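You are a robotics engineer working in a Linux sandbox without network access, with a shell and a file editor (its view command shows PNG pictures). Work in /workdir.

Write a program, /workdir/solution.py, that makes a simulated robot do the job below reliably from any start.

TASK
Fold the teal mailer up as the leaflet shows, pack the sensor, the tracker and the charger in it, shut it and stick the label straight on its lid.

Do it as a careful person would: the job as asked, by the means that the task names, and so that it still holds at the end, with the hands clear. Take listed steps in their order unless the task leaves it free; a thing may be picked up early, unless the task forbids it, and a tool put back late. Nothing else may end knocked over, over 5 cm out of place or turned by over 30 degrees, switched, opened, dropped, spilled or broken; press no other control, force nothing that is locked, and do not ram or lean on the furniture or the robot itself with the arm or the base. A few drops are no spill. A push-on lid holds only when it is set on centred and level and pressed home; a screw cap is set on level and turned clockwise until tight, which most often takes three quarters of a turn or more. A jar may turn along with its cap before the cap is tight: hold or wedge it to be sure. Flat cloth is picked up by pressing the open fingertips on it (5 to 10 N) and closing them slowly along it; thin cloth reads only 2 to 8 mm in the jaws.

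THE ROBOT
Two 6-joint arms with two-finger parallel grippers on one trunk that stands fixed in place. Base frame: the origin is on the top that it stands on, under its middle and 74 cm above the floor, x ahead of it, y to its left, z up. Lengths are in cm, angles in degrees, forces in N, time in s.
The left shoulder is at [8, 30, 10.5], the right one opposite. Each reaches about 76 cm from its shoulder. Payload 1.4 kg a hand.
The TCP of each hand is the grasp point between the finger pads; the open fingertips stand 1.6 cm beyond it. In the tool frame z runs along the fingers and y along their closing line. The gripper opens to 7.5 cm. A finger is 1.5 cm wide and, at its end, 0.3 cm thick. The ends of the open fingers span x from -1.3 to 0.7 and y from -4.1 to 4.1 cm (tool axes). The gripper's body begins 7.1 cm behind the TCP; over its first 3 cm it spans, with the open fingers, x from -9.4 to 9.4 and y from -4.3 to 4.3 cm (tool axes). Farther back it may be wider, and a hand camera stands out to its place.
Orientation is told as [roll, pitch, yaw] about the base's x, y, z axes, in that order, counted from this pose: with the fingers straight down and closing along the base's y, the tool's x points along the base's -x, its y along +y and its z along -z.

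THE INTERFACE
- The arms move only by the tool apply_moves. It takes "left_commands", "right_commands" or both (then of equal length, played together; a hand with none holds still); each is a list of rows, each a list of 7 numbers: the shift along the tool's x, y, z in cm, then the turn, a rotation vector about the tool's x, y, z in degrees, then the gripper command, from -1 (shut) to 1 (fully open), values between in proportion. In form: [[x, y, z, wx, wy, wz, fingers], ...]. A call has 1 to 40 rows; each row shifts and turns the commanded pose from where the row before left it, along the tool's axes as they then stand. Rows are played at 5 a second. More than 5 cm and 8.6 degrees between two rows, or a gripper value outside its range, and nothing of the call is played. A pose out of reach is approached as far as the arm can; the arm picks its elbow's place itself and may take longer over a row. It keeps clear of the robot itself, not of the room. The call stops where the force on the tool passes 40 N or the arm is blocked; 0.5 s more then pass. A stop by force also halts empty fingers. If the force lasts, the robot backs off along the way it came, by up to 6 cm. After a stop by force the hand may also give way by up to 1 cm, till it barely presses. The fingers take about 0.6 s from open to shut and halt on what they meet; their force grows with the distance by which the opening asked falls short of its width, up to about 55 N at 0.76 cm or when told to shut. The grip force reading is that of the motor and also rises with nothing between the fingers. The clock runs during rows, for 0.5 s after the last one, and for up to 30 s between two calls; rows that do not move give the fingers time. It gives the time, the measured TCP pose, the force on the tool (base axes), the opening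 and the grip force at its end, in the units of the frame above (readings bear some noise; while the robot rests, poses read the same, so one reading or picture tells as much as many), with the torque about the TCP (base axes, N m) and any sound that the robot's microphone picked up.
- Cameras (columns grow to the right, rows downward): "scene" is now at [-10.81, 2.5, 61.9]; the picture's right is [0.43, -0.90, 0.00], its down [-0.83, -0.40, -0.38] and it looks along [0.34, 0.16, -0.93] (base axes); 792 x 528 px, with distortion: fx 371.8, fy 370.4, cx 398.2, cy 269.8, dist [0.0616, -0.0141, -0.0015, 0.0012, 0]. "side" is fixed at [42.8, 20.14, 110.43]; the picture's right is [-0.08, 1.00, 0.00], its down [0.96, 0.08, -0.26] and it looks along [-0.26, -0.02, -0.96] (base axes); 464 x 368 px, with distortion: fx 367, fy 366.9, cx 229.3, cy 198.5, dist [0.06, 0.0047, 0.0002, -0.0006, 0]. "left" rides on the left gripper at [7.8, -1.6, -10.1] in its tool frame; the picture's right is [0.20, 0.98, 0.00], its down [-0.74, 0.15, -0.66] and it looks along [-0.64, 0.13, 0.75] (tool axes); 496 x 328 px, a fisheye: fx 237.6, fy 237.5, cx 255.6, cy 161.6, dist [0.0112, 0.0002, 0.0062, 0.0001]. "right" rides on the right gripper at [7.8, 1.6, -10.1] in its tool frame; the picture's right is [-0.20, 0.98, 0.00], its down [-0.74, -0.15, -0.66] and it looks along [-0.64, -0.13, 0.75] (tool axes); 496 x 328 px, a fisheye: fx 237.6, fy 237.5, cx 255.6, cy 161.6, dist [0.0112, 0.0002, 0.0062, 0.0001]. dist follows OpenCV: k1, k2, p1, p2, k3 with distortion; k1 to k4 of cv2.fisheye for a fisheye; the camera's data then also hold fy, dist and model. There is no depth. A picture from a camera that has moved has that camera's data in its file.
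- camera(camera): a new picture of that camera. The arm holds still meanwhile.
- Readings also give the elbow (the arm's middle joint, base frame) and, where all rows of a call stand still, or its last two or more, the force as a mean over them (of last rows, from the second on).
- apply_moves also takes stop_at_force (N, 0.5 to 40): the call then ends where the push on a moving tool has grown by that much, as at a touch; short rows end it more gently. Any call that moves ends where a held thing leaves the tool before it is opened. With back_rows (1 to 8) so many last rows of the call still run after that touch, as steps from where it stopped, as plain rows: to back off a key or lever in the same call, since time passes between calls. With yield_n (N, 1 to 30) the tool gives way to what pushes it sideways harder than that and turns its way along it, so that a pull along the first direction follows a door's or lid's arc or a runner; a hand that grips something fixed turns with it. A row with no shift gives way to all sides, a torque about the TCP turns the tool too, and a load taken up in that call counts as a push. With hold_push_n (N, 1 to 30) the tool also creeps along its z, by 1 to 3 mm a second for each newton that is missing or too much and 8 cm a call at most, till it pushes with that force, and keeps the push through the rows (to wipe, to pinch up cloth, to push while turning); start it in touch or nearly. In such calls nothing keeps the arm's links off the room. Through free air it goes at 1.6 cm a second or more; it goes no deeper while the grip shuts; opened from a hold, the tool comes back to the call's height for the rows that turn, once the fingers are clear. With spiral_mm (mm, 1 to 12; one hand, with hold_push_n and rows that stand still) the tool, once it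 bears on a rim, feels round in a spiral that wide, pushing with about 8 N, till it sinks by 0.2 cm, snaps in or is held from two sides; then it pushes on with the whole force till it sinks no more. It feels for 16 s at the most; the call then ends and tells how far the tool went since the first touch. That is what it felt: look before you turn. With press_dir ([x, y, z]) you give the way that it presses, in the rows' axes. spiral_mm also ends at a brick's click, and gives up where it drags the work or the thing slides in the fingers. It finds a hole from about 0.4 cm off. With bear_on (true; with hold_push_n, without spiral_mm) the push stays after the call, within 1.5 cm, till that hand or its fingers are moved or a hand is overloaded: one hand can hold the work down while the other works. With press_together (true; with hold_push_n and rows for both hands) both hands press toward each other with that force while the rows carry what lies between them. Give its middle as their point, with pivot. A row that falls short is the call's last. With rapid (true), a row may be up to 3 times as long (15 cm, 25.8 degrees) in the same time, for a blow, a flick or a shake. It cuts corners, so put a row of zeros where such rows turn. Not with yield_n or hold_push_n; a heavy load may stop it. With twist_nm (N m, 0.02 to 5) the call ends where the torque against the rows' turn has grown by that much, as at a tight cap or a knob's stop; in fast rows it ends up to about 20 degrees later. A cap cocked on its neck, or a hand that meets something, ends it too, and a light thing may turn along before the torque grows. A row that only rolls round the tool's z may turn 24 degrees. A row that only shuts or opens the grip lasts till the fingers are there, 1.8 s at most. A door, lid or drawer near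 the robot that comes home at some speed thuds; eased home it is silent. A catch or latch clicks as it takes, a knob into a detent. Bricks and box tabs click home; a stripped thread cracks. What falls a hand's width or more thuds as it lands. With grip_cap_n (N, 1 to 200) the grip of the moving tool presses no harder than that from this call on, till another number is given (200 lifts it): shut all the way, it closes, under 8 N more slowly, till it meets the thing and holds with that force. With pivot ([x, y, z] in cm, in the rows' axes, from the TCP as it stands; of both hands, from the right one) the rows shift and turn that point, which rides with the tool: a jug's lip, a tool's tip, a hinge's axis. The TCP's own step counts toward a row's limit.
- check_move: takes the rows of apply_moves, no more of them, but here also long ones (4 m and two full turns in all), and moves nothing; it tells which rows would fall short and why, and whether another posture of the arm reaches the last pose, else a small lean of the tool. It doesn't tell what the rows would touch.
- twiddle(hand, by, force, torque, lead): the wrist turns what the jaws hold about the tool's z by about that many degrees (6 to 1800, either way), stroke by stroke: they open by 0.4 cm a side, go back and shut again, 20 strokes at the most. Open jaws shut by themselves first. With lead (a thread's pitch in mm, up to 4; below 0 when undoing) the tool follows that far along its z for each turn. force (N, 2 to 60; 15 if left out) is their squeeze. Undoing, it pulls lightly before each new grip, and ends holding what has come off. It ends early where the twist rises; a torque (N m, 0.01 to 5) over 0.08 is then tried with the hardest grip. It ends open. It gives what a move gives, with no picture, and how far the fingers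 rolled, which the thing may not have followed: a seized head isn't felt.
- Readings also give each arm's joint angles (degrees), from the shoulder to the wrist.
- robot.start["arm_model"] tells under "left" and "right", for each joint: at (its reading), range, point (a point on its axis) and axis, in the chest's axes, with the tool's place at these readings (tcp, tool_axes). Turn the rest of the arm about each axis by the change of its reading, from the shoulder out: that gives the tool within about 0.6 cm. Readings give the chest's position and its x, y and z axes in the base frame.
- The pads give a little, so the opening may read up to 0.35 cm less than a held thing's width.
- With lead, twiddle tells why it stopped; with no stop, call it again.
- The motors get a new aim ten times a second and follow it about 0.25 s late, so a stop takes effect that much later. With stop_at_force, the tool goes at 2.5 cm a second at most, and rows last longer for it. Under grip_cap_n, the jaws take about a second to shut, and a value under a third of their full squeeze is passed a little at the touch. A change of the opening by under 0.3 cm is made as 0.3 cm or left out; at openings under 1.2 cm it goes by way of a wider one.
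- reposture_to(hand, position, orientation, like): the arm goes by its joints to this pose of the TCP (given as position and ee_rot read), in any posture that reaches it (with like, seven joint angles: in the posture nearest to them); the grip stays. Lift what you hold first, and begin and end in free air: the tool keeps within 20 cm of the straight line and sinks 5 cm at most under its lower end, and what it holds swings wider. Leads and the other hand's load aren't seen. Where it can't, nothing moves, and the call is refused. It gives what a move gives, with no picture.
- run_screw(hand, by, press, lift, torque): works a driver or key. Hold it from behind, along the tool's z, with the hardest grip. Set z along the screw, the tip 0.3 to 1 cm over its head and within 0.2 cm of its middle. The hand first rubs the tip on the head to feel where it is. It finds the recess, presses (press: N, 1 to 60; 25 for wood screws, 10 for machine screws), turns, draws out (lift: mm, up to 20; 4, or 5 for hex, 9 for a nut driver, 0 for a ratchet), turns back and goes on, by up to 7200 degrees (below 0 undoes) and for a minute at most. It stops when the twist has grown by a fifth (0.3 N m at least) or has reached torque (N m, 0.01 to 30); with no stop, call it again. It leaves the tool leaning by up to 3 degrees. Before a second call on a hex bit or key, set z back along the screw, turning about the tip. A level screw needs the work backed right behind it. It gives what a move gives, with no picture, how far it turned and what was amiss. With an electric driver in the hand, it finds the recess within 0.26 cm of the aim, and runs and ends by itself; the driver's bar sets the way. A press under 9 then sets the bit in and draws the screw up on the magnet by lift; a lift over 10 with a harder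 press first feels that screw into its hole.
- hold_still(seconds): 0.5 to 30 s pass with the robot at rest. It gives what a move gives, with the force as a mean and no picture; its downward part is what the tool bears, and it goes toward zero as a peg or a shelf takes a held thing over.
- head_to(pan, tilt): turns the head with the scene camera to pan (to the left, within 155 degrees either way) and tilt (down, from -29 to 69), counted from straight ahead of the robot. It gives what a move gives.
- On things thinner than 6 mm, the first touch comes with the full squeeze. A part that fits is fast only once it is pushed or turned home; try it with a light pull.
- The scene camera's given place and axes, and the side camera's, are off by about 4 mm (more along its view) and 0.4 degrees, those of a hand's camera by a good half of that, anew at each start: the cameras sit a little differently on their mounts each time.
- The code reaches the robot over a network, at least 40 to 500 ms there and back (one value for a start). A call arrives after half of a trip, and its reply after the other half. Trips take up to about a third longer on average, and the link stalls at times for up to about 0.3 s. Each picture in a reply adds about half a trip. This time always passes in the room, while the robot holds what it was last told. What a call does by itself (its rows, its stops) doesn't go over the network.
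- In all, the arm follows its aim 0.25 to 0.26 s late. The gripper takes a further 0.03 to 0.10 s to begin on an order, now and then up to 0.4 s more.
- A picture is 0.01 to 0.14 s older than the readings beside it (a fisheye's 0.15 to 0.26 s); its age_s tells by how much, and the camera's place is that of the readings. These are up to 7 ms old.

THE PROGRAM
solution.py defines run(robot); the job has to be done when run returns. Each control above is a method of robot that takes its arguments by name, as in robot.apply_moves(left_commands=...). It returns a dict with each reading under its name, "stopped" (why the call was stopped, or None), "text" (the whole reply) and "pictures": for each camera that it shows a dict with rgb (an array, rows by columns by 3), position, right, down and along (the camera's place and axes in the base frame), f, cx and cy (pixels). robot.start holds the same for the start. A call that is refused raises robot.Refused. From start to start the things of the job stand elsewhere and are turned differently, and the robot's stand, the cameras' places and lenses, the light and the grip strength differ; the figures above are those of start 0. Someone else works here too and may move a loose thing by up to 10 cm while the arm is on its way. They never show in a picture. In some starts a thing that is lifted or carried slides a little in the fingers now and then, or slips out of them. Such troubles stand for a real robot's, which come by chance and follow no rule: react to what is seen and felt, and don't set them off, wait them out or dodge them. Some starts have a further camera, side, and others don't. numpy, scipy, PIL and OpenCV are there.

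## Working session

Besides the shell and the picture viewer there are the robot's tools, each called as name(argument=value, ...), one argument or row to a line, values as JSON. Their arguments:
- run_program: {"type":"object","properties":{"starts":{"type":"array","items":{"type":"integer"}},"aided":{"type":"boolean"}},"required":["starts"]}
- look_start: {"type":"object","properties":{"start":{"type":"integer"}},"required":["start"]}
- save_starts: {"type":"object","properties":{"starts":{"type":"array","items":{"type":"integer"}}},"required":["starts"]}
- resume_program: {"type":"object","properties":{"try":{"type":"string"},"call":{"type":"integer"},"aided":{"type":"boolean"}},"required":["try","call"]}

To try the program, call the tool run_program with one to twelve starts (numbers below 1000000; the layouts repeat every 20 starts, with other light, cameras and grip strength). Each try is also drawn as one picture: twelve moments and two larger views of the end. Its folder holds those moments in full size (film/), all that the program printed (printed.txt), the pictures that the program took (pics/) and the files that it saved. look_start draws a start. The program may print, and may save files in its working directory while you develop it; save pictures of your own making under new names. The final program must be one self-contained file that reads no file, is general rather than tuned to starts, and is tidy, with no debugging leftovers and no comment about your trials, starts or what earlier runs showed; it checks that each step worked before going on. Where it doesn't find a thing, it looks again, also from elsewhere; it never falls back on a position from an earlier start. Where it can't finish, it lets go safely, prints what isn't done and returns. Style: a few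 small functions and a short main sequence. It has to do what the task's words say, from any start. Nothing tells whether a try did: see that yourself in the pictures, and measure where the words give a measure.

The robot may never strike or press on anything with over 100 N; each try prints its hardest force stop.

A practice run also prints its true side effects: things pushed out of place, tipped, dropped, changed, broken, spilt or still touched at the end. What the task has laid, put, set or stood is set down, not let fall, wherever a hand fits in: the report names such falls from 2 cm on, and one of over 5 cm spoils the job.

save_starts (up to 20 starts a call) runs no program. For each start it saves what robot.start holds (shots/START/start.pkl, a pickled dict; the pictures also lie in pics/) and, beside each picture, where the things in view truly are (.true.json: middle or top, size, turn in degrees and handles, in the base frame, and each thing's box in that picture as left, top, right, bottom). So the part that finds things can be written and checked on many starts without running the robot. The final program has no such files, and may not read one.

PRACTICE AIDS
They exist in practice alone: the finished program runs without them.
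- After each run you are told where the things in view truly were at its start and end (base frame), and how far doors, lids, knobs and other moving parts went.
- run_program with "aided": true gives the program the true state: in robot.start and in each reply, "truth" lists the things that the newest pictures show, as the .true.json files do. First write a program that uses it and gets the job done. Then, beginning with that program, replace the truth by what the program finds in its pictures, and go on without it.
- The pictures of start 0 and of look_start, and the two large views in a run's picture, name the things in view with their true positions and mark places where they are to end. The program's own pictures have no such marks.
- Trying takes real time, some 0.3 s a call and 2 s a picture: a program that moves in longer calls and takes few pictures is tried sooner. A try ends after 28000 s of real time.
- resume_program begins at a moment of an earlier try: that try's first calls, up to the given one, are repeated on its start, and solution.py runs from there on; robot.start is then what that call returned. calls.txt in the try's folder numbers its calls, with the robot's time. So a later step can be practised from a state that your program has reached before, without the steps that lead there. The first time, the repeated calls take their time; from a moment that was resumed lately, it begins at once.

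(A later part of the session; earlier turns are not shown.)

```bash
cd /workdir; ls runs | tail -20; sed -n 1,90p runs/058_start100/log.txt | cut -c1-180; cat dev/harness.py
```

```text
057_start95
057_start96
057_start97
057_start98
057_start99
058_start100
058_start101
058_start102
058_start103
058_start104
058_start105
058_start106
058_start109
058_start110
058_start111
058_start112
058_start99
059_start111
060_start100
061_start100
  l 16 19.7 [1.5] [22.4 16.7 10. ] err [-0.2 -0.1  0. ]
[22.54 16.64  9.83 -0.   -0.31 -0.23  0.37 -0.03  0.05] [-0.23  0.07  0.02  0.07  0.08  3.61] [-0.35 -0.13  0.02 -0.39 -1.25 -2.94] 0.8698453608247423
== 1.0 survey call 18 t 25.2 cpu 5
  F 19 sensor scene [ 25.  -16.9  68.1] err [-0.2 -0.1  0.1] z 0.9 tilt 0 
  F 22 sensor right [ 24.9 -17.   70. ] err [-0.3 -0.2  2. ] z 0.9 tilt 0 
    25 37.2 sensor r aim [ 24.9 -17.    0.5] err [0.1 0.2 0.1] [ 0. -0.  0.] F [-1.  1.  4.] w 4.42
    30 50.7 down r aim [ 21.2 -32.    0.5] err [-0.3 -0.1  0.1] [-0.  1.  0.] F [-2.  1. 10.] w 4.42
  l 33 58.2 [1.5] [22.4 16.7 10. ] err [-0.2 -0.1 -0. ]
  F 34 sensor scene [ 20.9 -32.1  98.9] err [-0.  -0.1  0.9] z 0.9 tilt 0 
== 1.1 the sensor lies in the way call 35 t 61.6 cpu 10
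  F 36 tracker scene [ 16.4 -14.9  62.6] err [ 0.  -0.2 -1.4] z 0.9 tilt 0 
  F 39 tracker right [ 16.3 -15.   64.2] err [-0.1 -0.3  0.2] z 0.9 tilt 0 
    42 73.7 tracker r aim [ 16.3 -15.    0.5] err [-0.2 -0.1 -0.2] [-0.  0.  1.] F [1. 0. 3.] w 0.0
Starting this step again: the tracker is not in the fingers.
  l 46 81.8 [1.5] [22.4 16.7 10. ] err [-0.2 -0.1  0. ]
  AGAIN 2 the tracker lies in the way
  F 47 tracker scene [ 11.3 -23.5  58. ] err [-0.1 -0.2 -2. ] z 0.9 tilt 0 
     ! 58 92.5 stopped: stopped in row 24 (right hand): the arm was blocked (arm near the robot's body); the comma right hand out of reach, a: row 23 (row 23: the arm would meet th
Starting this step again: the arm was held up (stopped in row 24 (right hand): the arm was blocked (arm near the robot's body); the commanded pose is now the measured one).
     ? IK right 3.6 [ 30. -30. 121.  86.  84.  17.]
     ? IK right 2.1 [-8.  0. 98. 72. 89. -8.]
  l 61 98.6 [1.5] [22.4 16.7 10. ] err [-0.2 -0.1 -0. ]
  AGAIN 3 the tracker lies in the way
  F 62 tracker scene [ 11.3 -23.5  58. ] err [-0.1 -0.2 -2. ] z 0.9 tilt 0 
     ! 73 108.8 right hand out of reach, a: row 22 (row 22: the arm would meet the robot's body; short by 0.5 cm and 1.0 degrees)
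     ! 75 110.5 right hand out of reach, a: row 1 (row 1: the arm would meet the robot's body; short by 1.9 cm and 4.0 degrees)
     ! 77 112.2 right hand out of reach, a: row 1 (row 1: the arm would meet the robot's body; short by 1.7 cm and 4.0 degrees)
  F 79 tracker right [ 11.1 -23.5  59.3] err [-0.3 -0.2 -0.7] z 0.9 tilt 0 
     ! 80 115.0 right hand out of reach, a: row 3 (row 3: the arm would meet the robot's body; short by 1.5 cm and 1.0 degrees)
     ! 82 116.8 right hand out of reach, a: row 1 (row 1: the arm would meet the robot's body; short by 1.4 cm and 1.0 degrees)
     ! 84 118.9 right hand out of reach, a: row 1 (row 1: the arm would meet the robot's body; short by 1.1 cm and 1.0 degrees)
     ! 86 120.6 right hand out of reach, a: row 1 (row 1: the arm would meet the robot's body; short by 2.1 cm and 1.0 degrees)
     ! 88 122.4 right hand out of reach, a: row 1 (row 1: the arm would meet the robot's body; short by 2.9 cm and 1.0 degrees)
     ! 90 124.2 right hand out of reach, a: row 1 (row 1: the arm would meet the robot's body; short by 3.4 cm and 1.0 degrees)
     ! 92 125.9 right hand out of reach, a: row 1 (row 1: the arm would meet the robot's body; short by 3.7 cm and 1.0 degrees)
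    94 130.6  r aim [ 21.8 -13.    1.7] err [ 0.9  0.8 -0.2] [ 2. -2. -0.] F [-4. -6.  5.] w 0.0
  l 97 135.7 [1.5] [22.4 16.7 10. ] err [-0.2 -0.1  0. ]
  F 98 tracker scene [ 21.6 -13.2  62.2] err [-0.  -0.1  2.2] z 0.9 tilt 0 
  AGAIN 4 the tracker lies in the way
  F 99 tracker scene [ 21.6 -13.2  60.6] err [-0.  -0.1  0.6] z 0.9 tilt 0 
  F 102 tracker right [ 21.5 -13.2  61.2] err [-0.1 -0.1  1.2] z 0.9 tilt 0 
    104 149.3 tracker r aim [ 21.5 -13.2   0.5] err [-0.1 -0.1 -0.1] [-0.  1.  0.] F [ 0. -0.  3.] w 3.9
    109 158.8 down r aim [ 29.7 -35.    0.5] err [-0.2  0.1 -0.2] [0. 0. 0.] F [0. 1. 6.] w 3.88
  l 112 163.7 [1.5] [22.4 16.7 10. ] err [-0.2 -0.1  0. ]
  F 113 tracker scene [ 30.1 -35.2  -0.1] err [ 0.2 -0.3 -0.1] z 0.9 tilt 0 
== 1.2 the tracker lies in the way call 114 t 167.2 cpu 26
  F 115 charger scene [  8.  -13.5  76.3] err [-0.1 -0.1  0.3] z 0.9 tilt 0 
  F 118 charger right [  8.1 -13.8  77. ] err [-0.  -0.4  1. ] z 0.9 tilt 0 
    122 183.7  r aim [ 23.  -12.3   1.8] err [ 0.8  0.1 -0.1] [ 1. -2. -0.] F [-6. -3.  6.] w 0.0
  l 125 189.6 [1.5] [22.4 16.7 10. ] err [-0.2 -0.1  0. ]
  F 126 charger scene [ 23.7 -11.6  76.4] err [-0.1 -0.1  0.4] z 0.9 tilt 0 
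  AGAIN 2 the charger lies in the way
  F 127 charger scene [ 23.6 -11.6  76.6] err [-0.2 -0.1  0.6] z 0.9 tilt 0 
  F 130 charger right [ 23.5 -11.6  83.7] err [-0.3 -0.1  7.7] z 0.9 tilt 0 
    133 204.8 charger r aim [ 23.5 -11.6   0.5] err [-0.2 -0.1 -0.2] [0. 0. 0.] F [1. 1. 5.] w 4.44
    139 215.5 down r aim [ 29.7 -28.    0.5] err [-0.5 -0.2 -0.3] [-0.  1. -0.] F [0. 1. 4.] w 4.42
  l 142 221.2 [1.5] [22.4 16.6  9.9] err [-0.2 -0.2 -0.1]
  F 143 charger scene [ 29.7 -28.2 175. ] err [-0.1  0.   0. ] z 0.9 tilt 0 
== 1.3 the charger lies in the way call 144 t 224.8 cpu 36
  l 146 229.8 [0.8] [22.5 16.7  9.9] err [-0.1 -0.1 -0.1]
    147 234.8  r aim [29.7 13.   0.3] err [-0.2 -0.3  0.1] [ 0.  0. -0.] F [-7. -6.  5.] w 4.54
  l 150 240.8 [1.7] [26.4 16.   9.6] err [-0.2 -0.1  0.6]
  AGAIN 2 the blank would not slide to the table's edge
  l 153 247.7 [1.3] [26.4 16.   9.5] err [-0.2 -0.1  0.5]
    154 251.4  r aim [26.8 12.5  0.3] err [-0.7 -0.   0.1] [-0.  1.  1.] F [-5.  2. 11.] w 4.48
  l 157 257.4 [1.8] [27.3 15.7  9.9] err [-0.2 -0.1 -0.1]
  l 160 264.2 [1.2] [27.3 15.7  9.9] err [-0.2 -0.1 -0.1]
    163 270.2 l aim [ 8.7  2.8 -0.4] is [ 9.3  2.8 -0.6] rot 1 F [9. 3. 1.] w 4.04
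    164 271.8 l aim [6.7 2.8 5.1] is [7.  2.7 4.7] rot 1 F [ 8.  2. -3.] w 4.04
    arc 50/4.1 62/3.9 90/3.8 111/3.8 132/5.0 136/4.9 143/4.9 149/4.9
    173 290.9 l aim [0.1 2.8 4.4] is [-0.5  3.2  3.7] rot 2 F [ 7.  0. 10.] w 3.98
     ? IK left 0.4 [ -2.  18.  95.  87.  39. -70.]
  L 177 301.9 [1.5] [27.3 15.8  9.9] err [-0.2 -0.1 -0.1] front 94/92 fe+ -32/-31 fe- -33/-31
== 2.1 the front wall does not stand call 178 t 303.5 cpu 41
grip right 0 [ 0.    0.5  -0.87] 7 7
  l 181 310.0 [1.3] [27.3 15.8  9.9] err [-0.2 -0.1 -0.1]
    pinch 0.24
    190 325.9  r aim [28.4 -7.6  3. ] err [0.1 0.2 0.8] [ 0. -0. -0.] F [ 0. -0. 10.] w 0.24
  L 193 332.1 [1.5] [  29.4   -1.9 -100. ] err [-0.1 -0.1 -0. ] front 91/89 fe+ -28/-31 fe- -30/-31
  l 195 337.3 [0.7] [ 29.5  -1.9 -99.9] err [-0.  -0.1  0.1]
    arc 25/5.4 31/5.0 48/4.8 75/4.7 96/4.7 111/4.7 135/4.9 146/4.9 153/5.0 157/5.0 161/5.0 168/5.2
    210 371.5 l aim [0.2 2.5 4. ] is [-0.5  0.6  1.6] rot 7 F [-8. -3. 16.] w 0.0
  L 214 383.6 [2.2] [  29.3   -2.2 -101. ] err [-0.2 -0.1  0. ] front 82/81 fe+ -25/-31 fe- -30/-31 back 90/90 lid -45/-46 be+ -35/-76? be- -43/-43
== 2.2 the back wall does not stand call 215 t 385.5 cpu 44
grip right 0 [ 0.    0.17 -0.98] 6 6
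  l 217 390.1 [1.4] [  29.3   -2.2 -100.9] err [-0.2 -0.1  0.1]
    pinch 0.22
    223 402.6  r aim [37.2  0.   3. ] err [ 0.  -0.1  0.2] [ 1. -0.  0.] F [ 1. -1.  4.] w 0.22
  L 226 408.9 [2.1] [31.6 -0.1 -0.2] err [-0.2 -0.1 -0.2] front 92/90? fe+ -33/-31 fe- -34/-31 back 102/86? lid -66/-45? be+ -34/-34? be- -40/-42?
  l 229 415.1 [2.0] [31.6 -0.1 -0.1] err [-0.2 -0.1 -0.1]

import os, pickle, time, builtins, traceback
np.set_printoptions(precision=2, suppress=True, linewidth=220)
TRUE = {}
def print(*a, **k):
    with open('log.txt', 'a') as f: builtins.print(*a, **k, file=f)


USUAL = ('text', 'clock', 'chest position', 'chest axes', 'head pan, tilt', 'pictures', 'truth')


class Counting:
    """Dev only: counts the calls, and keeps the truth and readings beside each picture."""
    def __init__(s, robot, n=0): s.robot, s.n, s.start, s.Refused, s.log, s.last, s.shot = robot, n, robot.start, robot.Refused, [], robot.start, {}
    def __getattr__(s, name):
        def call(**k):
            s.n += 1
            if name == 'apply_moves' and BREAK and s.n >= BREAK[0] and len(next(iter(k.values()))) > 12:
                BREAK.pop(0); s.robot.apply_moves(**{a: b[:len(b) // 2] for a, b in k.items()}); raise s.Refused('fake')
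            r = getattr(s.robot, name)(**k)
            if 'truth' in r: TRUE.update({t['name']: t for t in r['truth']})
            if name == 'camera':
                if 'click' in r['text']: print('     ! camera heard', s.n, r['text'][:200])
                s.shot = {t['name']: t for t in r.get('truth', [])}
                s.log.append((s.n, k['camera'], r.get('truth'), s.last.get('left_joint angles'), s.last.get('right_joint angles')))
            elif name != 'check_move':
                s.last = r
                odd = [f'{k[:26]}: {str(v)[:90]}' for k, v in r.items() if k not in USUAL and not k.startswith(('left_', 'right_')) and 'allow' not in k and not k.startswith(('stopped in', 'stops so far')) and v]
                if odd: print('     !', s.n, r['clock'], *odd)
            return r
        return call


def show(job, *arms, tag=''):
    for a in arms:
        p, R = a.pose()
        print('   ', job.robot.n, job.robot.last['clock'], tag, a.name[0], 'aim', a.aim.p.round(1), 'err', (p - a.aim.p).round(1), np.degrees(turn_of(R @ a.aim.R.T)).round(), 'F', a.force.round(), 'w', a.gap)


def local(job, box, *arms):
    for a in arms:
        at = lambda p: box.local(p).round(1)
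        p, R = a.pose()
        print('   ', job.robot.n, job.robot.last['clock'], a.name[0], 'aim', at(a.aim.p), 'is', at(p), 'rot', round(np.degrees(np.linalg.norm(turn_of(R @ a.aim.R.T)))), 'F', (box.axes.T @ a.force).round(), 'w', a.gap)


NAMES = {'outer': 'outer wall', 'top': 'wall top', 'inner': 'inner wall', 'wing': 'lid wing', 'front': 'front wall', 'back': 'back wall', 'tuck': 'tuck flap'}
def true_name(k): return 'teal mailer ' + (NAMES.get(k, k) if isinstance(k, str) else ('right ' if k[1] > 0 else 'left ') + NAMES.get(k[0], k[0]))
def true_folds(T): return {k: T[true_name(k)]['now'] for k in PANELS if true_name(k) in T}
def short(k): return k[:5] if isinstance(k, str) else k[0].replace('front ear', 'fe').replace('back ear', 'be') + '+-'[k[1] < 0]
def true_box(): t = TRUE['teal mailer']; return np.array([*t['centre'][:2], wrapped(t['yaw'] - 90)])


def truth(job, tag=''):
    if not TRUE: return
    job.robot.camera(camera='side' if job.has_side else 'scene')
    t = job.robot.shot.get('teal mailer')
    print('    T', job.robot.n, tag, t and f"box {true_box().round(1)} z {t['centre'][2]} tilt {t['tilt']}",
          *[f'{short(k)} {v:.0f}' for k, v in true_folds(job.robot.shot).items() if abs(v) > 1.5 and (k not in job.captive or abs(v - 90) > 6)])


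def compare(job, found, plan, loose):
    out = ['  L' if loose else '  l', job.robot.n, job.robot.last['clock'], getattr(plan, 'dbg', [None])[0]]
    if found:
        x = np.array([found[0].x, found[0].y, found[0].yaw]); out.append(x.round(1))
    if 'teal mailer' in TRUE:
        T, now, t = true_folds(TRUE), true_folds(job.robot.shot), true_box()
        out += ['err', np.r_[x[:2] - t[:2], wrapped(x[2] - t[2])].round(1)] if found else ['NOT FOUND', t]
        if TRUE['teal mailer']['tilt'] > 2: out.append(f"tilt {TRUE['teal mailer']['tilt']}")
        if found and loose:
            out += [f"{short(k)} {found[1][k]:.0f}/{T.get(k, np.nan):.0f}{'' if k in now else '?'}" for k in loose]
            out += [f"({short(k)} {job.folds.get(k, 0):.0f}/{v:.0f})" for k, v in now.items() if k not in loose and abs(v - job.folds.get(k, 0)) > 6]
    elif found: out += [f"{short(k)} {found[1][k]:.0f}" for k in loose]
    print(*out)
    if hasattr(plan, 'dbg'):
        cv2.imwrite(f'fit_{job.robot.n:04}.jpg', np.hstack([plan.rgb[..., ::-1], np.dstack([plan.heed * 60, plan.dbg[1] * 255, plan.dbg[2] * 255])]).clip(0, 255).astype(np.uint8))


def compare_thing(job, name, thing, arm):
    out = ['  F', job.robot.n, name, arm.name if arm else 'scene', thing and np.array([thing.x, thing.y, thing.yaw]).round(1)]
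    if name in TRUE:
        t = TRUE[name]; yaw = t['yaw'] - 90 * (name == 'label')
        out += ['err', np.r_[thing.x - t['centre'][0], thing.y - t['centre'][1], wrapped(thing.yaw - yaw, 180)].round(1)] if thing else ['true', t['centre'], yaw]
        out += [f"z {t['centre'][2]} tilt {t.get('tilt')}", '' if name in job.robot.shot else 'STALE']
    print(*out)


def compare_held(job, plan, shown):
    out = ['  H', job.robot.n, plan.dbg[0].round(1), round(float(plan.dbg[1]), 1)]
    if 'label' in TRUE:
        t = TRUE['label']; out += ['true', (shown.axes.T @ (np.array(t['centre']) - job.left.pose()[0])).round(1), round(wrapped(t['yaw'] - 90 - shown.yaw, 180)), t.get('tilt')]
    print(*out)
    cv2.imwrite(f'fit_{job.robot.n:04}.jpg', np.hstack([plan.rgb[..., ::-1], np.dstack([plan.heed * 60, plan.dbg[2] * 255, plan.dbg[3] * 255])]).clip(0, 255).astype(np.uint8))


Job.compare, Job.compare_thing, Job.compare_held = compare, compare_thing, compare_held
Job.depth = Job.k = Job.skip = Job.step = 0


def mark(start):
    return (start['clock'], tuple(start['left_joint angles']), tuple(start['right_joint angles']))


class Enough(Exception): pass


TRACE, REAL = [], [time.time()]
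plain_note = Rig.note
def note(job, reply):
    import sys
    f, who = sys._getframe(1), []
    while f and len(who) < 6: who.append(f.f_code.co_name); f = f.f_back
    before = {a.name: dict(aim=freeze(a.aim), goal=a.goal, way=a.way, trim=a.trim, cmd=getattr(a, 'cmd', None), zero=a.zero) for a in job.arms}
    cut = plain_note(job, reply)
    for a in job.arms: before[a.name].update(q=a.q, bent=a.bent(), pose=a.pose(), force=a.force, gap=a.gap)
    TRACE.append((job.robot.n, reply['clock'], who, cut, job.box and (job.box.x, job.box.y, job.box.yaw), before))
    if time.time() - REAL[0] > 60: print('  SLOW', job.robot.n, who[2], round(time.time() - REAL[0]))
    REAL[0] = time.time()
    if SPY and SPY[0] <= job.robot.n <= SPY[1]: truth(job, ' '.join(who[1:4]))
    return cut
Rig.note = note


def checkpoint(job, step, k, tag):
    job.wait(0.5)
    name = f'ck_{step}_{k}'
    pickle.dump((step, k, job.robot.n, freeze({'TRUE': TRUE, **{a: b for a, b in job.__dict__.items() if a not in ('robot', 'arms')}})), open(name + '.pkl', 'wb'))
    open(name + '.mark', 'w').write(repr(mark(job.robot.last)))
    print(f'== {step}.{k} {tag} call {job.robot.n} t {job.robot.last["clock"]} cpu {time.process_time():.0f}')
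    pickle.dump(job.robot.log, open('log.pkl', 'wb')); pickle.dump(TRACE, open('trace.pkl', 'wb'))
    if (step, k) >= LAST: raise Enough


plain_insist = Job.insist
def insist(job, act, done, failure, tries=3):
    top = job.depth == 0 and 'put in place' not in failure
    if top:
        job.k += 1
        if job.k <= job.skip: return
    job.depth += 1
    count = [0]
    def counted():
        count[0] += 1
        if count[0] > 1: print('  AGAIN', count[0], failure)
        act()
    try: plain_insist(job, counted, done, failure, tries)
    finally: job.depth -= 1
    if top: checkpoint(job, job.step, job.k, failure[:30])
Job.insist = insist


def run(robot):
    state = None
    if robot.start['clock'] > 0:
        import glob
        for path in sorted(glob.glob('/workdir/runs/*/ck_*.mark'), reverse=True):
            if open(path).read() == repr(mark(robot.start)):
                state = pickle.load(open(path[:-5] + '.pkl', 'rb')); print('resumed', path); break
    if state is None and FORCE: state = pickle.load(open(f'/workdir/runs/{FORCE}.pkl', 'rb'))
    if state is None:
        robot = Counting(robot); job = Job(robot); done = skip = 0
        job.has_side = 'side' in robot.start['pictures']
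    else:
        done, skip, n, fields = state
        robot = Counting(robot, n); job = Job.__new__(Job); job.__dict__.update(thaw(fields)); job.robot = robot
        job.arms = job.left, job.right; TRUE.update(job.__dict__.pop('TRUE', {}))
        if FORCE:
            for arm in job.arms: job.anchor(arm, robot.start)
    try:
        for k, (step, _) in list(enumerate(STEPS))[done:]:
            job.step, job.k, job.depth, job.skip = k, 0, 0, skip if k == done else 0
            step(job)
            if job.k == 0 or k == len(STEPS) - 1: checkpoint(job, k + 1, 0, step.__name__)
        print('ALL DONE')
    except Enough:
        pass
    except (Stuck, robot.Refused) as why:
        print('STUCK', repr(why), job.robot.n)
        with suppress(Stuck, robot.Refused):
            job.let_go()
            job.aside()
    except Exception:
        print('CRASH', traceback.format_exc())
    finally:
        pickle.dump(robot.log, open('log.pkl', 'wb'))
        pickle.dump(TRACE, open('trace.pkl', 'wb'))


def freeze(x):
    if isinstance(x, dict): return {k: freeze(v) for k, v in x.items()}
    if isinstance(x, (list, tuple)): return type(x)(freeze(v) for v in x)
    if type(x).__name__ in globals() and hasattr(x, '__dict__'): return {'__class__': type(x).__name__, **freeze(x.__dict__)}
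    return x


def thaw(x):
    if isinstance(x, dict):
        x = {k: thaw(v) for k, v in x.items()}
        if '__class__' in x:
            c = globals()[x.pop('__class__')]; o = c.__new__(c); o.__dict__.update(x); return o
        return x
    if isinstance(x, (list, tuple)): return type(x)(thaw(v) for v in x)
    return x


LAST, BREAK, SPY, SPOIL, FORCE = (99, 0), [], None, [], None
```

```bash
cd /workdir; cat dev/job.py
```

```text
from find import *

SURVEY = [(((25, 19, 11), (-85, 25, 0)), ((25, 2, 11), (90, 25, 0))),
          (((35, 17, 7), (-100, 30, -10)), ((34, 0, 8), (105, 35, 20))),
          (((36, 14, 10), (-120, 20, 15)), ((37, -2, 12), (125, 25, 0))),
          (((22, 22, 10), (-75, 5, 0)), ((15, 3, 12), (90, 20, -10)))]


class Job(Rig):
    """The robot with its eyes, and what it knows of the table and the mailer."""

    def __init__(self, robot):
        super().__init__(robot)
        self.scene_error, self.edge, self.box, self.feeder = np.zeros(6), None, None, np.zeros((0, 3))
        self.folds, self.captive, self.pan, self.strokes = {}, set(), None, 0

    def obstacles(self):
        return np.vstack([super().obstacles(), self.feeder, *([surface(self.box, self.folds)] if self.box else [])])

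    def picture(self, arm=None, pan=0):
        """A new picture from a hand, or from the head turned that far to the left."""
        if not arm and pan != self.pan:
            self.pan = pan
            self.note(self.robot.head_to(pan=pan, tilt=69 - abs(pan) / 5))
        name = arm.name if arm else "scene"
        return View(self.robot.camera(camera=name)["pictures"][name])

    def view(self, arm=None, pan=0):
        """A new picture with the camera's true place."""
        view = self.picture(arm, pan)
        view.place, view.axes = hand_camera(arm, view, arm.q) if arm else shifted(view.place, view.axes, self.scene_error)
        return view

    def plan(self, middle, reach, level=0.0, arm=None, pan=0):
        plan = Plan(self.view(arm, pan), middle, reach, level, 0.15 if arm else 0.2)
        for balls in (self.left.body(), self.right.body(), (np.linspace(*MAST, 20)[:8], np.r_[5.2, np.full(7, 3.5)])):
            plan.hide(*balls)
        return plan

    def peer(self, arm, spot):
        """Bring a hand's camera to look straight down at a spot."""
        aims = [Aim(spot + R @ (11, -2.3 * arm.side, -10), R, OPEN) for heading in range(-180, 180, 15) for R in [hand(heading, -30)]]
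        self.travel({arm: max(aims, key=arm.room)})

    def glimpse(self, loose, pan=0):
        plan = self.plan((self.box.x, self.box.y), 36, pan=pan)
        plan.hide_dark()
        found = find_mailer(plan, self.box, self.folds, loose)
        self.compare(found, plan, loose)  # DEV
        return found

    def look(self):
        """Find where the mailer lies and how its loose creases stand."""
        for pan in (0, 15, -15):
            if pan:
                self.aside()
            found = self.glimpse([name for name in self.folds if name not in self.captive], pan)
            if found:
                self.box, self.folds = found[0], {**self.folds, **found[1]}
                return
        raise Stuck("the mailer is not to be seen")

    def moved(self):
        """The mailer's new pose, if a glimpse past the hands shows that it has one."""
        found = self.glimpse([])
        return found[0] if found and self.box.differs(found[0], 1.8, 10) else None

    def hover(self, aims):
        """Swing the hands to these aims over the mailer, and make sure that it still lies there."""
        self.travel(aims)
        if self.moved():
            raise Stuck("the mailer has been moved")

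    def find(self, name):
        """Search the table for a thing: from the head, then from over the table with a hand."""
        for spot in (None, (26, -8, 3), (12, -14, 3), (28, -30, 3)):
            if spot:
                self.peer(self.right, spot)
            thing = find_thing(name, self.plan((17, -8), 38, SIZES[name][2], spot and self.right), 3 if spot else 4)
            self.compare_thing(name, thing, spot and self.right)  # DEV
            if thing:
                return thing
        raise Stuck(f"the {name} is not to be seen")

    def insist(self, act, done, failure, tries=3):
        """Act, clear the hands and look, until the outcome is as it should be."""
        for _ in range(tries):
            try:
                act()
            except Stuck as why:
                print(f"Starting this step again: {why}.")
                self.let_go()
                failed = True
            else:
                failed = False
            self.aside()
            self.look()
            if not failed and done():
                return
        raise Stuck(failure)


def first_reached(arm, choices, room=0.7):
    for path in choices:
        if arm.reaches(path, room):
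            return path
    raise Stuck(f"the {arm.name} hand cannot reach its place")


def survey(job):
    """Learn the errors of arms and cameras from the flat blank, and find the table's edge."""
    for _ in range(3):
        scene, shots = job.picture(), []
        pose = find_flat(scene)
        if pose is None:
            job.aside()
            continue
        for pair in SURVEY:
            job.move({arm: Aim(p, hand(*angles), OPEN) for arm, (p, angles) in zip(job.arms, pair)}, rest=2)
            shots += [(arm, job.picture(arm), arm.q) for arm in job.arms]
        job.aside()
        fit, misses = calibrate(job.arms, scene, shots, pose)
        for arm in job.arms:
            arm.goal, arm.aim = arm.bent(), Aim(*arm.pose(), OPEN)
        job.scene_error, job.box = fit[3:9], Frame(*fit[:3])
        job.look()
        print(fit[:9], fit[9:15], fit[24:30], np.mean(np.abs(misses) < 0.008))  # DEV
        if not job.box.differs(Frame(*fit[:3]), 0.6, 2) and np.mean(np.abs(misses) < 0.008) > 0.5:
            job.edge = find_edge(job.view())
            return
    raise Stuck("the flat mailer could not be made out")
```

```bash
cd /workdir; sed -n 1,70p runs/050_start27/log.txt | cut -c1-170; ls runs/050_start27 | head -30; echo; sed -n 1,50p runs/049_start24/log.txt | cut -c1-170
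```

```text
  l 16 23.4 [21.2, 21.2, 21.2, 21.2] [17.2 17.  -3.6] err [ 0.1  0.4 -0.6]
[17.27 16.94 -3.76 -0.18 -0.3  -0.66  0.4  -0.32  0.39] [-0.34 -0.02 -0.02 -3.2  -2.26 -3.87] [ 0.1   0.02 -0.05 -3.23  2.37 -2.17] 0.9010830324909748
== 1.0 survey call 18 t 31.4 cpu 7
  F 19 sensor scene [26.3 -7.2 90. ] err [-0.2  0.4 -2. ] z 0.9 tilt 0 
  F 22 sensor right [26.4 -7.4 90.9] err [-0.1  0.2 -1.1] z 0.9 tilt 0 
    25 46.0 sensor r aim [26.4 -7.4  0.5] err [ 0.1  0.  -0.1] [0. 0. 0.] F [-0.  0.  4.] w 4.43
    32 63.9 down r aim [ 21.  -32.    0.5] err [-0.2 -0.2  0.2] [-0.  1.  0.] F [-0.  2. 11.] w 4.4
  l 35 72.5 [21.5, 21.5, 21.5, 21.5] [17.2 17.  -3.6] err [ 0.1  0.4 -0.6]
  F 36 sensor scene [ 20.7 -31.6 100.3] err [-0.4  0.6 -0.7] z 0.9 tilt 0 
== 1.1 the sensor lies in the way call 37 t 78.3 cpu 14
  F 38 tracker scene [ 14.9 -14.7  80.2] err [-0.1  0.4  1.2] z 0.9 tilt 0 
  F 41 tracker right [ 15.  -15.   78.9] err [ 0.   0.1 -0.1] z 0.9 tilt 0 
    45 94.0 tracker r aim [ 15.  -15.    0.5] err [ 0.1 -0.1 -0.1] [-0. -0.  0.] F [-2.  0.  5.] w 3.91
    49 103.3 down r aim [ 29.5 -35.    0.5] err [ 0.  -0.1 -0.2] [ 0.  0. -1.] F [ 0. -0.  6.] w 3.91
  l 52 108.2 [21.3, 21.3, 21.3, 21.3] [17.2 17.  -3.7] err [ 0.1  0.4 -0.7]
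  F 53 tracker scene [ 29.6 -34.7  -2.9] err [-0.1  0.5 -1.9] z 0.9 tilt 0 
== 1.2 the tracker lies in the way call 54 t 113.9 cpu 21
  F 55 charger scene [  0.6 -11.6 130.2] err [-0.1  0.7 -0.8] z 0.9 tilt 0 
  F 58 charger right [  0.8 -12.  130.4] err [ 0.1  0.3 -0.6] z 0.9 tilt 0 
    61 132.3  r aim [ 15.8 -12.2   1.8] err [ 2.4  0.3 -1.3] [ 0. -6.  0.] F [-4. -2. -0.] w 0.0
  l 64 138.6 [21.5, 21.5, 21.4, 21.4] [17.2 17.  -3.6] err [ 0.1  0.4 -0.6]
  F 65 charger scene None true [-5.8, -18.5, 0.9] 134.0 z 0.9 tilt 0 
  F 67 charger right None true [-5.8, -18.5, 0.9] 134.0 z 0.9 tilt 0 
  F 69 charger right None true [-5.8, -18.5, 0.9] 134.0 z 0.9 tilt 0 
  F 71 charger right [ -4.9 -18.5 135.1] err [0.9 0.  1.1] z 0.9 tilt 0 
  AGAIN 2 the charger lies in the way
  F 72 charger scene None true [-5.8, -18.5, 0.9] 134.0 z 0.9 tilt 0 
  F 74 charger right None true [-5.8, -18.5, 0.9] 134.0 z 0.9 tilt 0 
  F 76 charger right None true [-5.8, -18.5, 0.9] 134.0 z 0.9 tilt 0 
  F 78 charger right None true [-5.8, -18.5, 0.9] 134.0 z 0.9 tilt 0 
Starting this step again: the charger is not to be seen.
  l 80 204.7 [21.8, 21.8, 21.8, 21.8] [17.2 17.  -3.6] err [ 0.1  0.4 -0.6]
  AGAIN 3 the charger lies in the way
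  F 81 charger scene None true [-5.8, -18.5, 0.9] 134.0 z 0.9 tilt 0 
  F 83 charger right None true [-5.8, -18.5, 0.9] 134.0 z 0.9 tilt 0 
  F 85 charger right None true [-5.8, -18.5, 0.9] 134.0 z 0.9 tilt 0 
  F 87 charger right None true [-5.8, -18.5, 0.9] 134.0 z 0.9 tilt 0 
Starting this step again: the charger is not to be seen.
  l 89 242.4 [21.2, 21.2, 21.2, 21.2] [17.2 17.  -3.6] err [ 0.1  0.4 -0.6]
  AGAIN 4 the charger lies in the way
  F 90 charger scene None true [-5.8, -18.5, 0.9] 134.0 z 0.9 tilt 0 
  F 92 charger right None true [-5.8, -18.5, 0.9] 134.0 z 0.9 tilt 0 
  F 94 charger right None true [-5.8, -18.5, 0.9] 134.0 z 0.9 tilt 0 
  F 96 charger right None true [-5.8, -18.5, 0.9] 134.0 z 0.9 tilt 0 
Starting this step again: the charger is not to be seen.
  l 98 279.9 [21.3, 21.3, 21.2, 21.2] [17.2 16.9 -3.7] err [ 0.1  0.3 -0.7]
  AGAIN 5 the charger lies in the way
  F 99 charger scene None true [-5.8, -18.5, 0.9] 134.0 z 0.9 tilt 0 
  F 101 charger right None true [-5.8, -18.5, 0.9] 134.0 z 0.9 tilt 0 
  F 103 charger right None true [-5.8, -18.5, 0.9] 134.0 z 0.9 tilt 0 
  F 105 charger right None true [-5.8, -18.5, 0.9] 134.0 z 0.9 tilt 0 
Starting this step again: the charger is not to be seen.
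  l 107 316.7 [21.6, 21.6, 21.5, 21.5] [17.2 17.  -3.6] err [ 0.1  0.4 -0.6]
  AGAIN 6 the charger lies in the way
  F 108 charger scene None true [-5.8, -18.5, 0.9] 134.0 z 0.9 tilt 0 
  F 110 charger right None true [-5.8, -18.5, 0.9] 134.0 z 0.9 tilt 0 
  F 112 charger right None true [-5.8, -18.5, 0.9] 134.0 z 0.9 tilt 0 
  F 114 charger right None true [-5.8, -18.5, 0.9] 134.0 z 0.9 tilt 0 
Starting this step again: the charger is not to be seen.
  l 116 353.7 [21.4, 21.4, 21.3, 21.3] [17.2 17.  -3.6] err [ 0.1  0.4 -0.6]
  AGAIN 7 the charger lies in the way
  F 117 charger scene None true [-5.8, -18.5, 0.9] 134.0 z 0.9 tilt 0 
  F 119 charger right None true [-5.8, -18.5, 0.9] 134.0 z 0.9 tilt 0 
  F 121 charger right [ -4.3 -17.8 110.2] err [  1.5   0.7 -23.8] z 0.9 tilt 0 
  F 123 charger right [ -5.5 -18.1 133.6] err [ 0.3  0.4 -0.4] z 0.9 tilt 0 
Starting this step again: the charger has been moved.
     ? IK right 3.2 [ 97. -26. 121.  83.  78.  47.]
     ? IK right 1.2 [-9.  3. 96. 71. 88. -9.]
  l 127 396.6 [21.6, 21.6, 21.6, 21.6] [17.2 17.  -3.6] err [ 0.1  0.4 -0.6]
STUCK Stuck('the charger lies in the way') 127
calls.txt
ck_1_0.mark
ck_1_0.pkl
ck_1_1.mark
ck_1_1.pkl
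ck_1_2.mark
ck_1_2.pkl
film
film.png
fit_0016.jpg
fit_0035.jpg
fit_0052.jpg
fit_0064.jpg
fit_0080.jpg
fit_0089.jpg
fit_0098.jpg
fit_0107.jpg
fit_0116.jpg
fit_0127.jpg
log.pkl
log.txt
pics
printed.txt
solution.py
trace.pkl

  l 16 20.4 [1.3] [22.9 17.1 -7.4] err [ 0.1 -0.1 -0.4]
[23.   17.05 -7.56  0.   -0.06  0.02  0.06 -0.06  0.1 ] [ 0.06 -0.13  0.   -1.52  2.26  2.03] [ 0.29 -0.16  0.03  2.76  2.65  1.58] 0.945631067961165
== 1.0 survey call 18 t 26.1 cpu 5
  F 19 sensor scene [ 26.7 -13.8 115.3] err [-0.  -0.2  0.3] z 0.9 tilt 0 
  F 22 sensor right [ 26.7 -14.  115.5] err [ 0.  -0.4  0.5] z 0.9 tilt 0 
    25 39.6 sensor r aim [ 26.7 -14.    0.5] err [-0.   0.   0.1] [0. 0. 0.] F [2. 2. 4.] w 4.42
    31 56.4 down r aim [ 21.2 -32.    0.5] err [-0.4 -0.2  0.1] [-0.  1. -1.] F [-0.  2.  7.] w 4.42
  l 34 64.6 [1.3] [22.9 17.1 -7.4] err [ 0.1 -0.1 -0.4]
  F 35 sensor scene [ 21.2 -32.6  97.9] err [-0.1 -0.3 -0.1] z 0.9 tilt 0 
== 1.1 the sensor lies in the way call 36 t 68.3 cpu 10
  F 37 tracker scene [ 13.6 -13.7  79.7] err [ 0.1 -0.2 -0.3] z 0.9 tilt 0 
  F 40 tracker right [ 13.5 -13.6  79.5] err [-0.  -0.1 -0.5] z 0.9 tilt 0 
    43 81.9 tracker r aim [ 13.5 -13.6   0.5] err [-0.1  0.1 -0.1] [0. 0. 0.] F [1. 1. 5.] w 3.91
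    48 92.6 down r aim [ 29.7 -35.    0.5] err [ 0.2  0.2 -0.2] [ 0. -0. -0.] F [-0. -2.  4.] w 3.91
  l 51 98.3 [1.2] [22.9 17.1 -7.4] err [ 0.1 -0.1 -0.4]
  F 52 tracker scene [ 30.5 -35.3  -0.6] err [ 0.2 -0.4 -0.6] z 0.9 tilt 0 
== 1.2 the tracker lies in the way call 53 t 102.2 cpu 15
  F 54 charger scene [ 4.4 -8.9 91.9] err [0.  0.1 1.9] z 0.9 tilt 0 
  F 56 charger right [ 4.3 -8.6 91.6] err [-0.1  0.4  1.6] z 0.9 tilt 0 
    58 116.4  r aim [ 19.1 -11.1   1.8] err [ 2.1  0.1 -1.3] [-0. -5.  1.] F [-5. -2. -0.] w 0.0
  l 61 122.4 [1.2] [22.9 17.1 -7.4] err [ 0.1 -0.1 -0.4]
  F 62 charger scene None true [2.5, -18.0, 0.9] 93.0 z 0.9 tilt 0 
  F 64 charger right None true [2.5, -18.0, 0.9] 93.0 z 0.9 tilt 0 
  F 66 charger right [  2.8 -17.9  92.6] err [ 0.3  0.1 -0.4] z 0.9 tilt 0 
  AGAIN 2 the charger lies in the way
  F 67 charger scene [  2.6 -18.3  93.6] err [ 0.1 -0.3  0.6] z 0.9 tilt 0 
  F 69 charger right [  2.9 -18.2  91.5] err [ 0.4 -0.2 -1.5] z 0.9 tilt 0 
     ! 70 151.6 right hand out of reach, a: row 2 (row 2: the arm would meet the robot's body; short by 0.9 cm and 1.0 degrees)
    74 159.1  r aim [ 17.2 -13.8   1.8] err [ 0.6  0.4 -0.1] [ 1. -1. -0.] F [-6. -4.  6.] w 0.0
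  l 77 165.2 [1.3] [22.9 17.  -7.5] err [ 0.1 -0.2 -0.5]
  F 78 charger scene [ 17.2 -13.2  92.3] err [ 0.  -0.2  0.3] z 0.9 tilt 0 
  AGAIN 3 the charger lies in the way
  F 79 charger scene [ 17.2 -13.2  92.6] err [ 0.  -0.2  0.6] z 0.9 tilt 0 
  F 82 charger right None true [17.2, -13.0, 0.9] 92.0 z 0.9 tilt 0 
    85 181.9 charger r aim [ 17.2 -13.2   0.5] err [ 0.  -0.2 -0.1] [-0. -0.  0.] F [0. 2. 4.] w 4.32
    90 191.7 down r aim [ 29.7 -28.    0.5] err [-0.3  0.1 -0.2] [1. 0. 0.] F [0. 2. 5.] w 4.32
  l 93 196.2 [1.2] [22.9 17.1 -7.5] err [ 0.1 -0.1 -0.5]
  F 94 charger scene [ 29.8 -27.9 180.5] err [-0.1 -0.1 -0.5] z 0.9 tilt 0 
== 1.3 the charger lies in the way call 95 t 200.4 cpu 39
  l 97 205.7 [0.6] [23.  17.  -7.5] err [ 0.2 -0.2 -0.5]
    98 210.4  r aim [28.6 10.4  0.3] err [-0.2  0.2  0.1] [1. 0. 0.] F [1. 7. 8.] w 4.49
  l 101 216.5 [1.4] [27.4 14.4 -6.9] err [ 0.1 -0.2  0.1]
  l 103 223.3 [1.0] [27.5 14.4 -6.9] err [ 0.2 -0.2  0.1]
    106 228.7 r aim [ 8.7  2.8 -0.4] is [ 9.6  2.9 -0.5] rot 1 F [ 9. -2.  1.] w 3.94
    107 230.4 r aim [6.7 2.8 5.1] is [7.5 2.9 4.4] rot 1 F [ 9. -2. -2.] w 3.94
    arc 49/4.1 61/3.9 97/3.8 109/5.7 132/5.4 137/5.5 143/5.4 150/5.3
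    116 250.1 r aim [1.6 3.1 3.3] is [-1.1  3.2  3.4] rot 5 F [ 3. -2. 14.] w 3.88
  L 120 259.8 [0.9] [27.6 14.3 -6.9] err [ 0.2 -0.2  0.1] front 97/96 fe+ -47/-43 fe- -43/-43?
== 2.1 the front wall does not stand call 121 t 261.9 cpu 43
grip left 0 [ 0.    0.17 -0.98] 6 6
```

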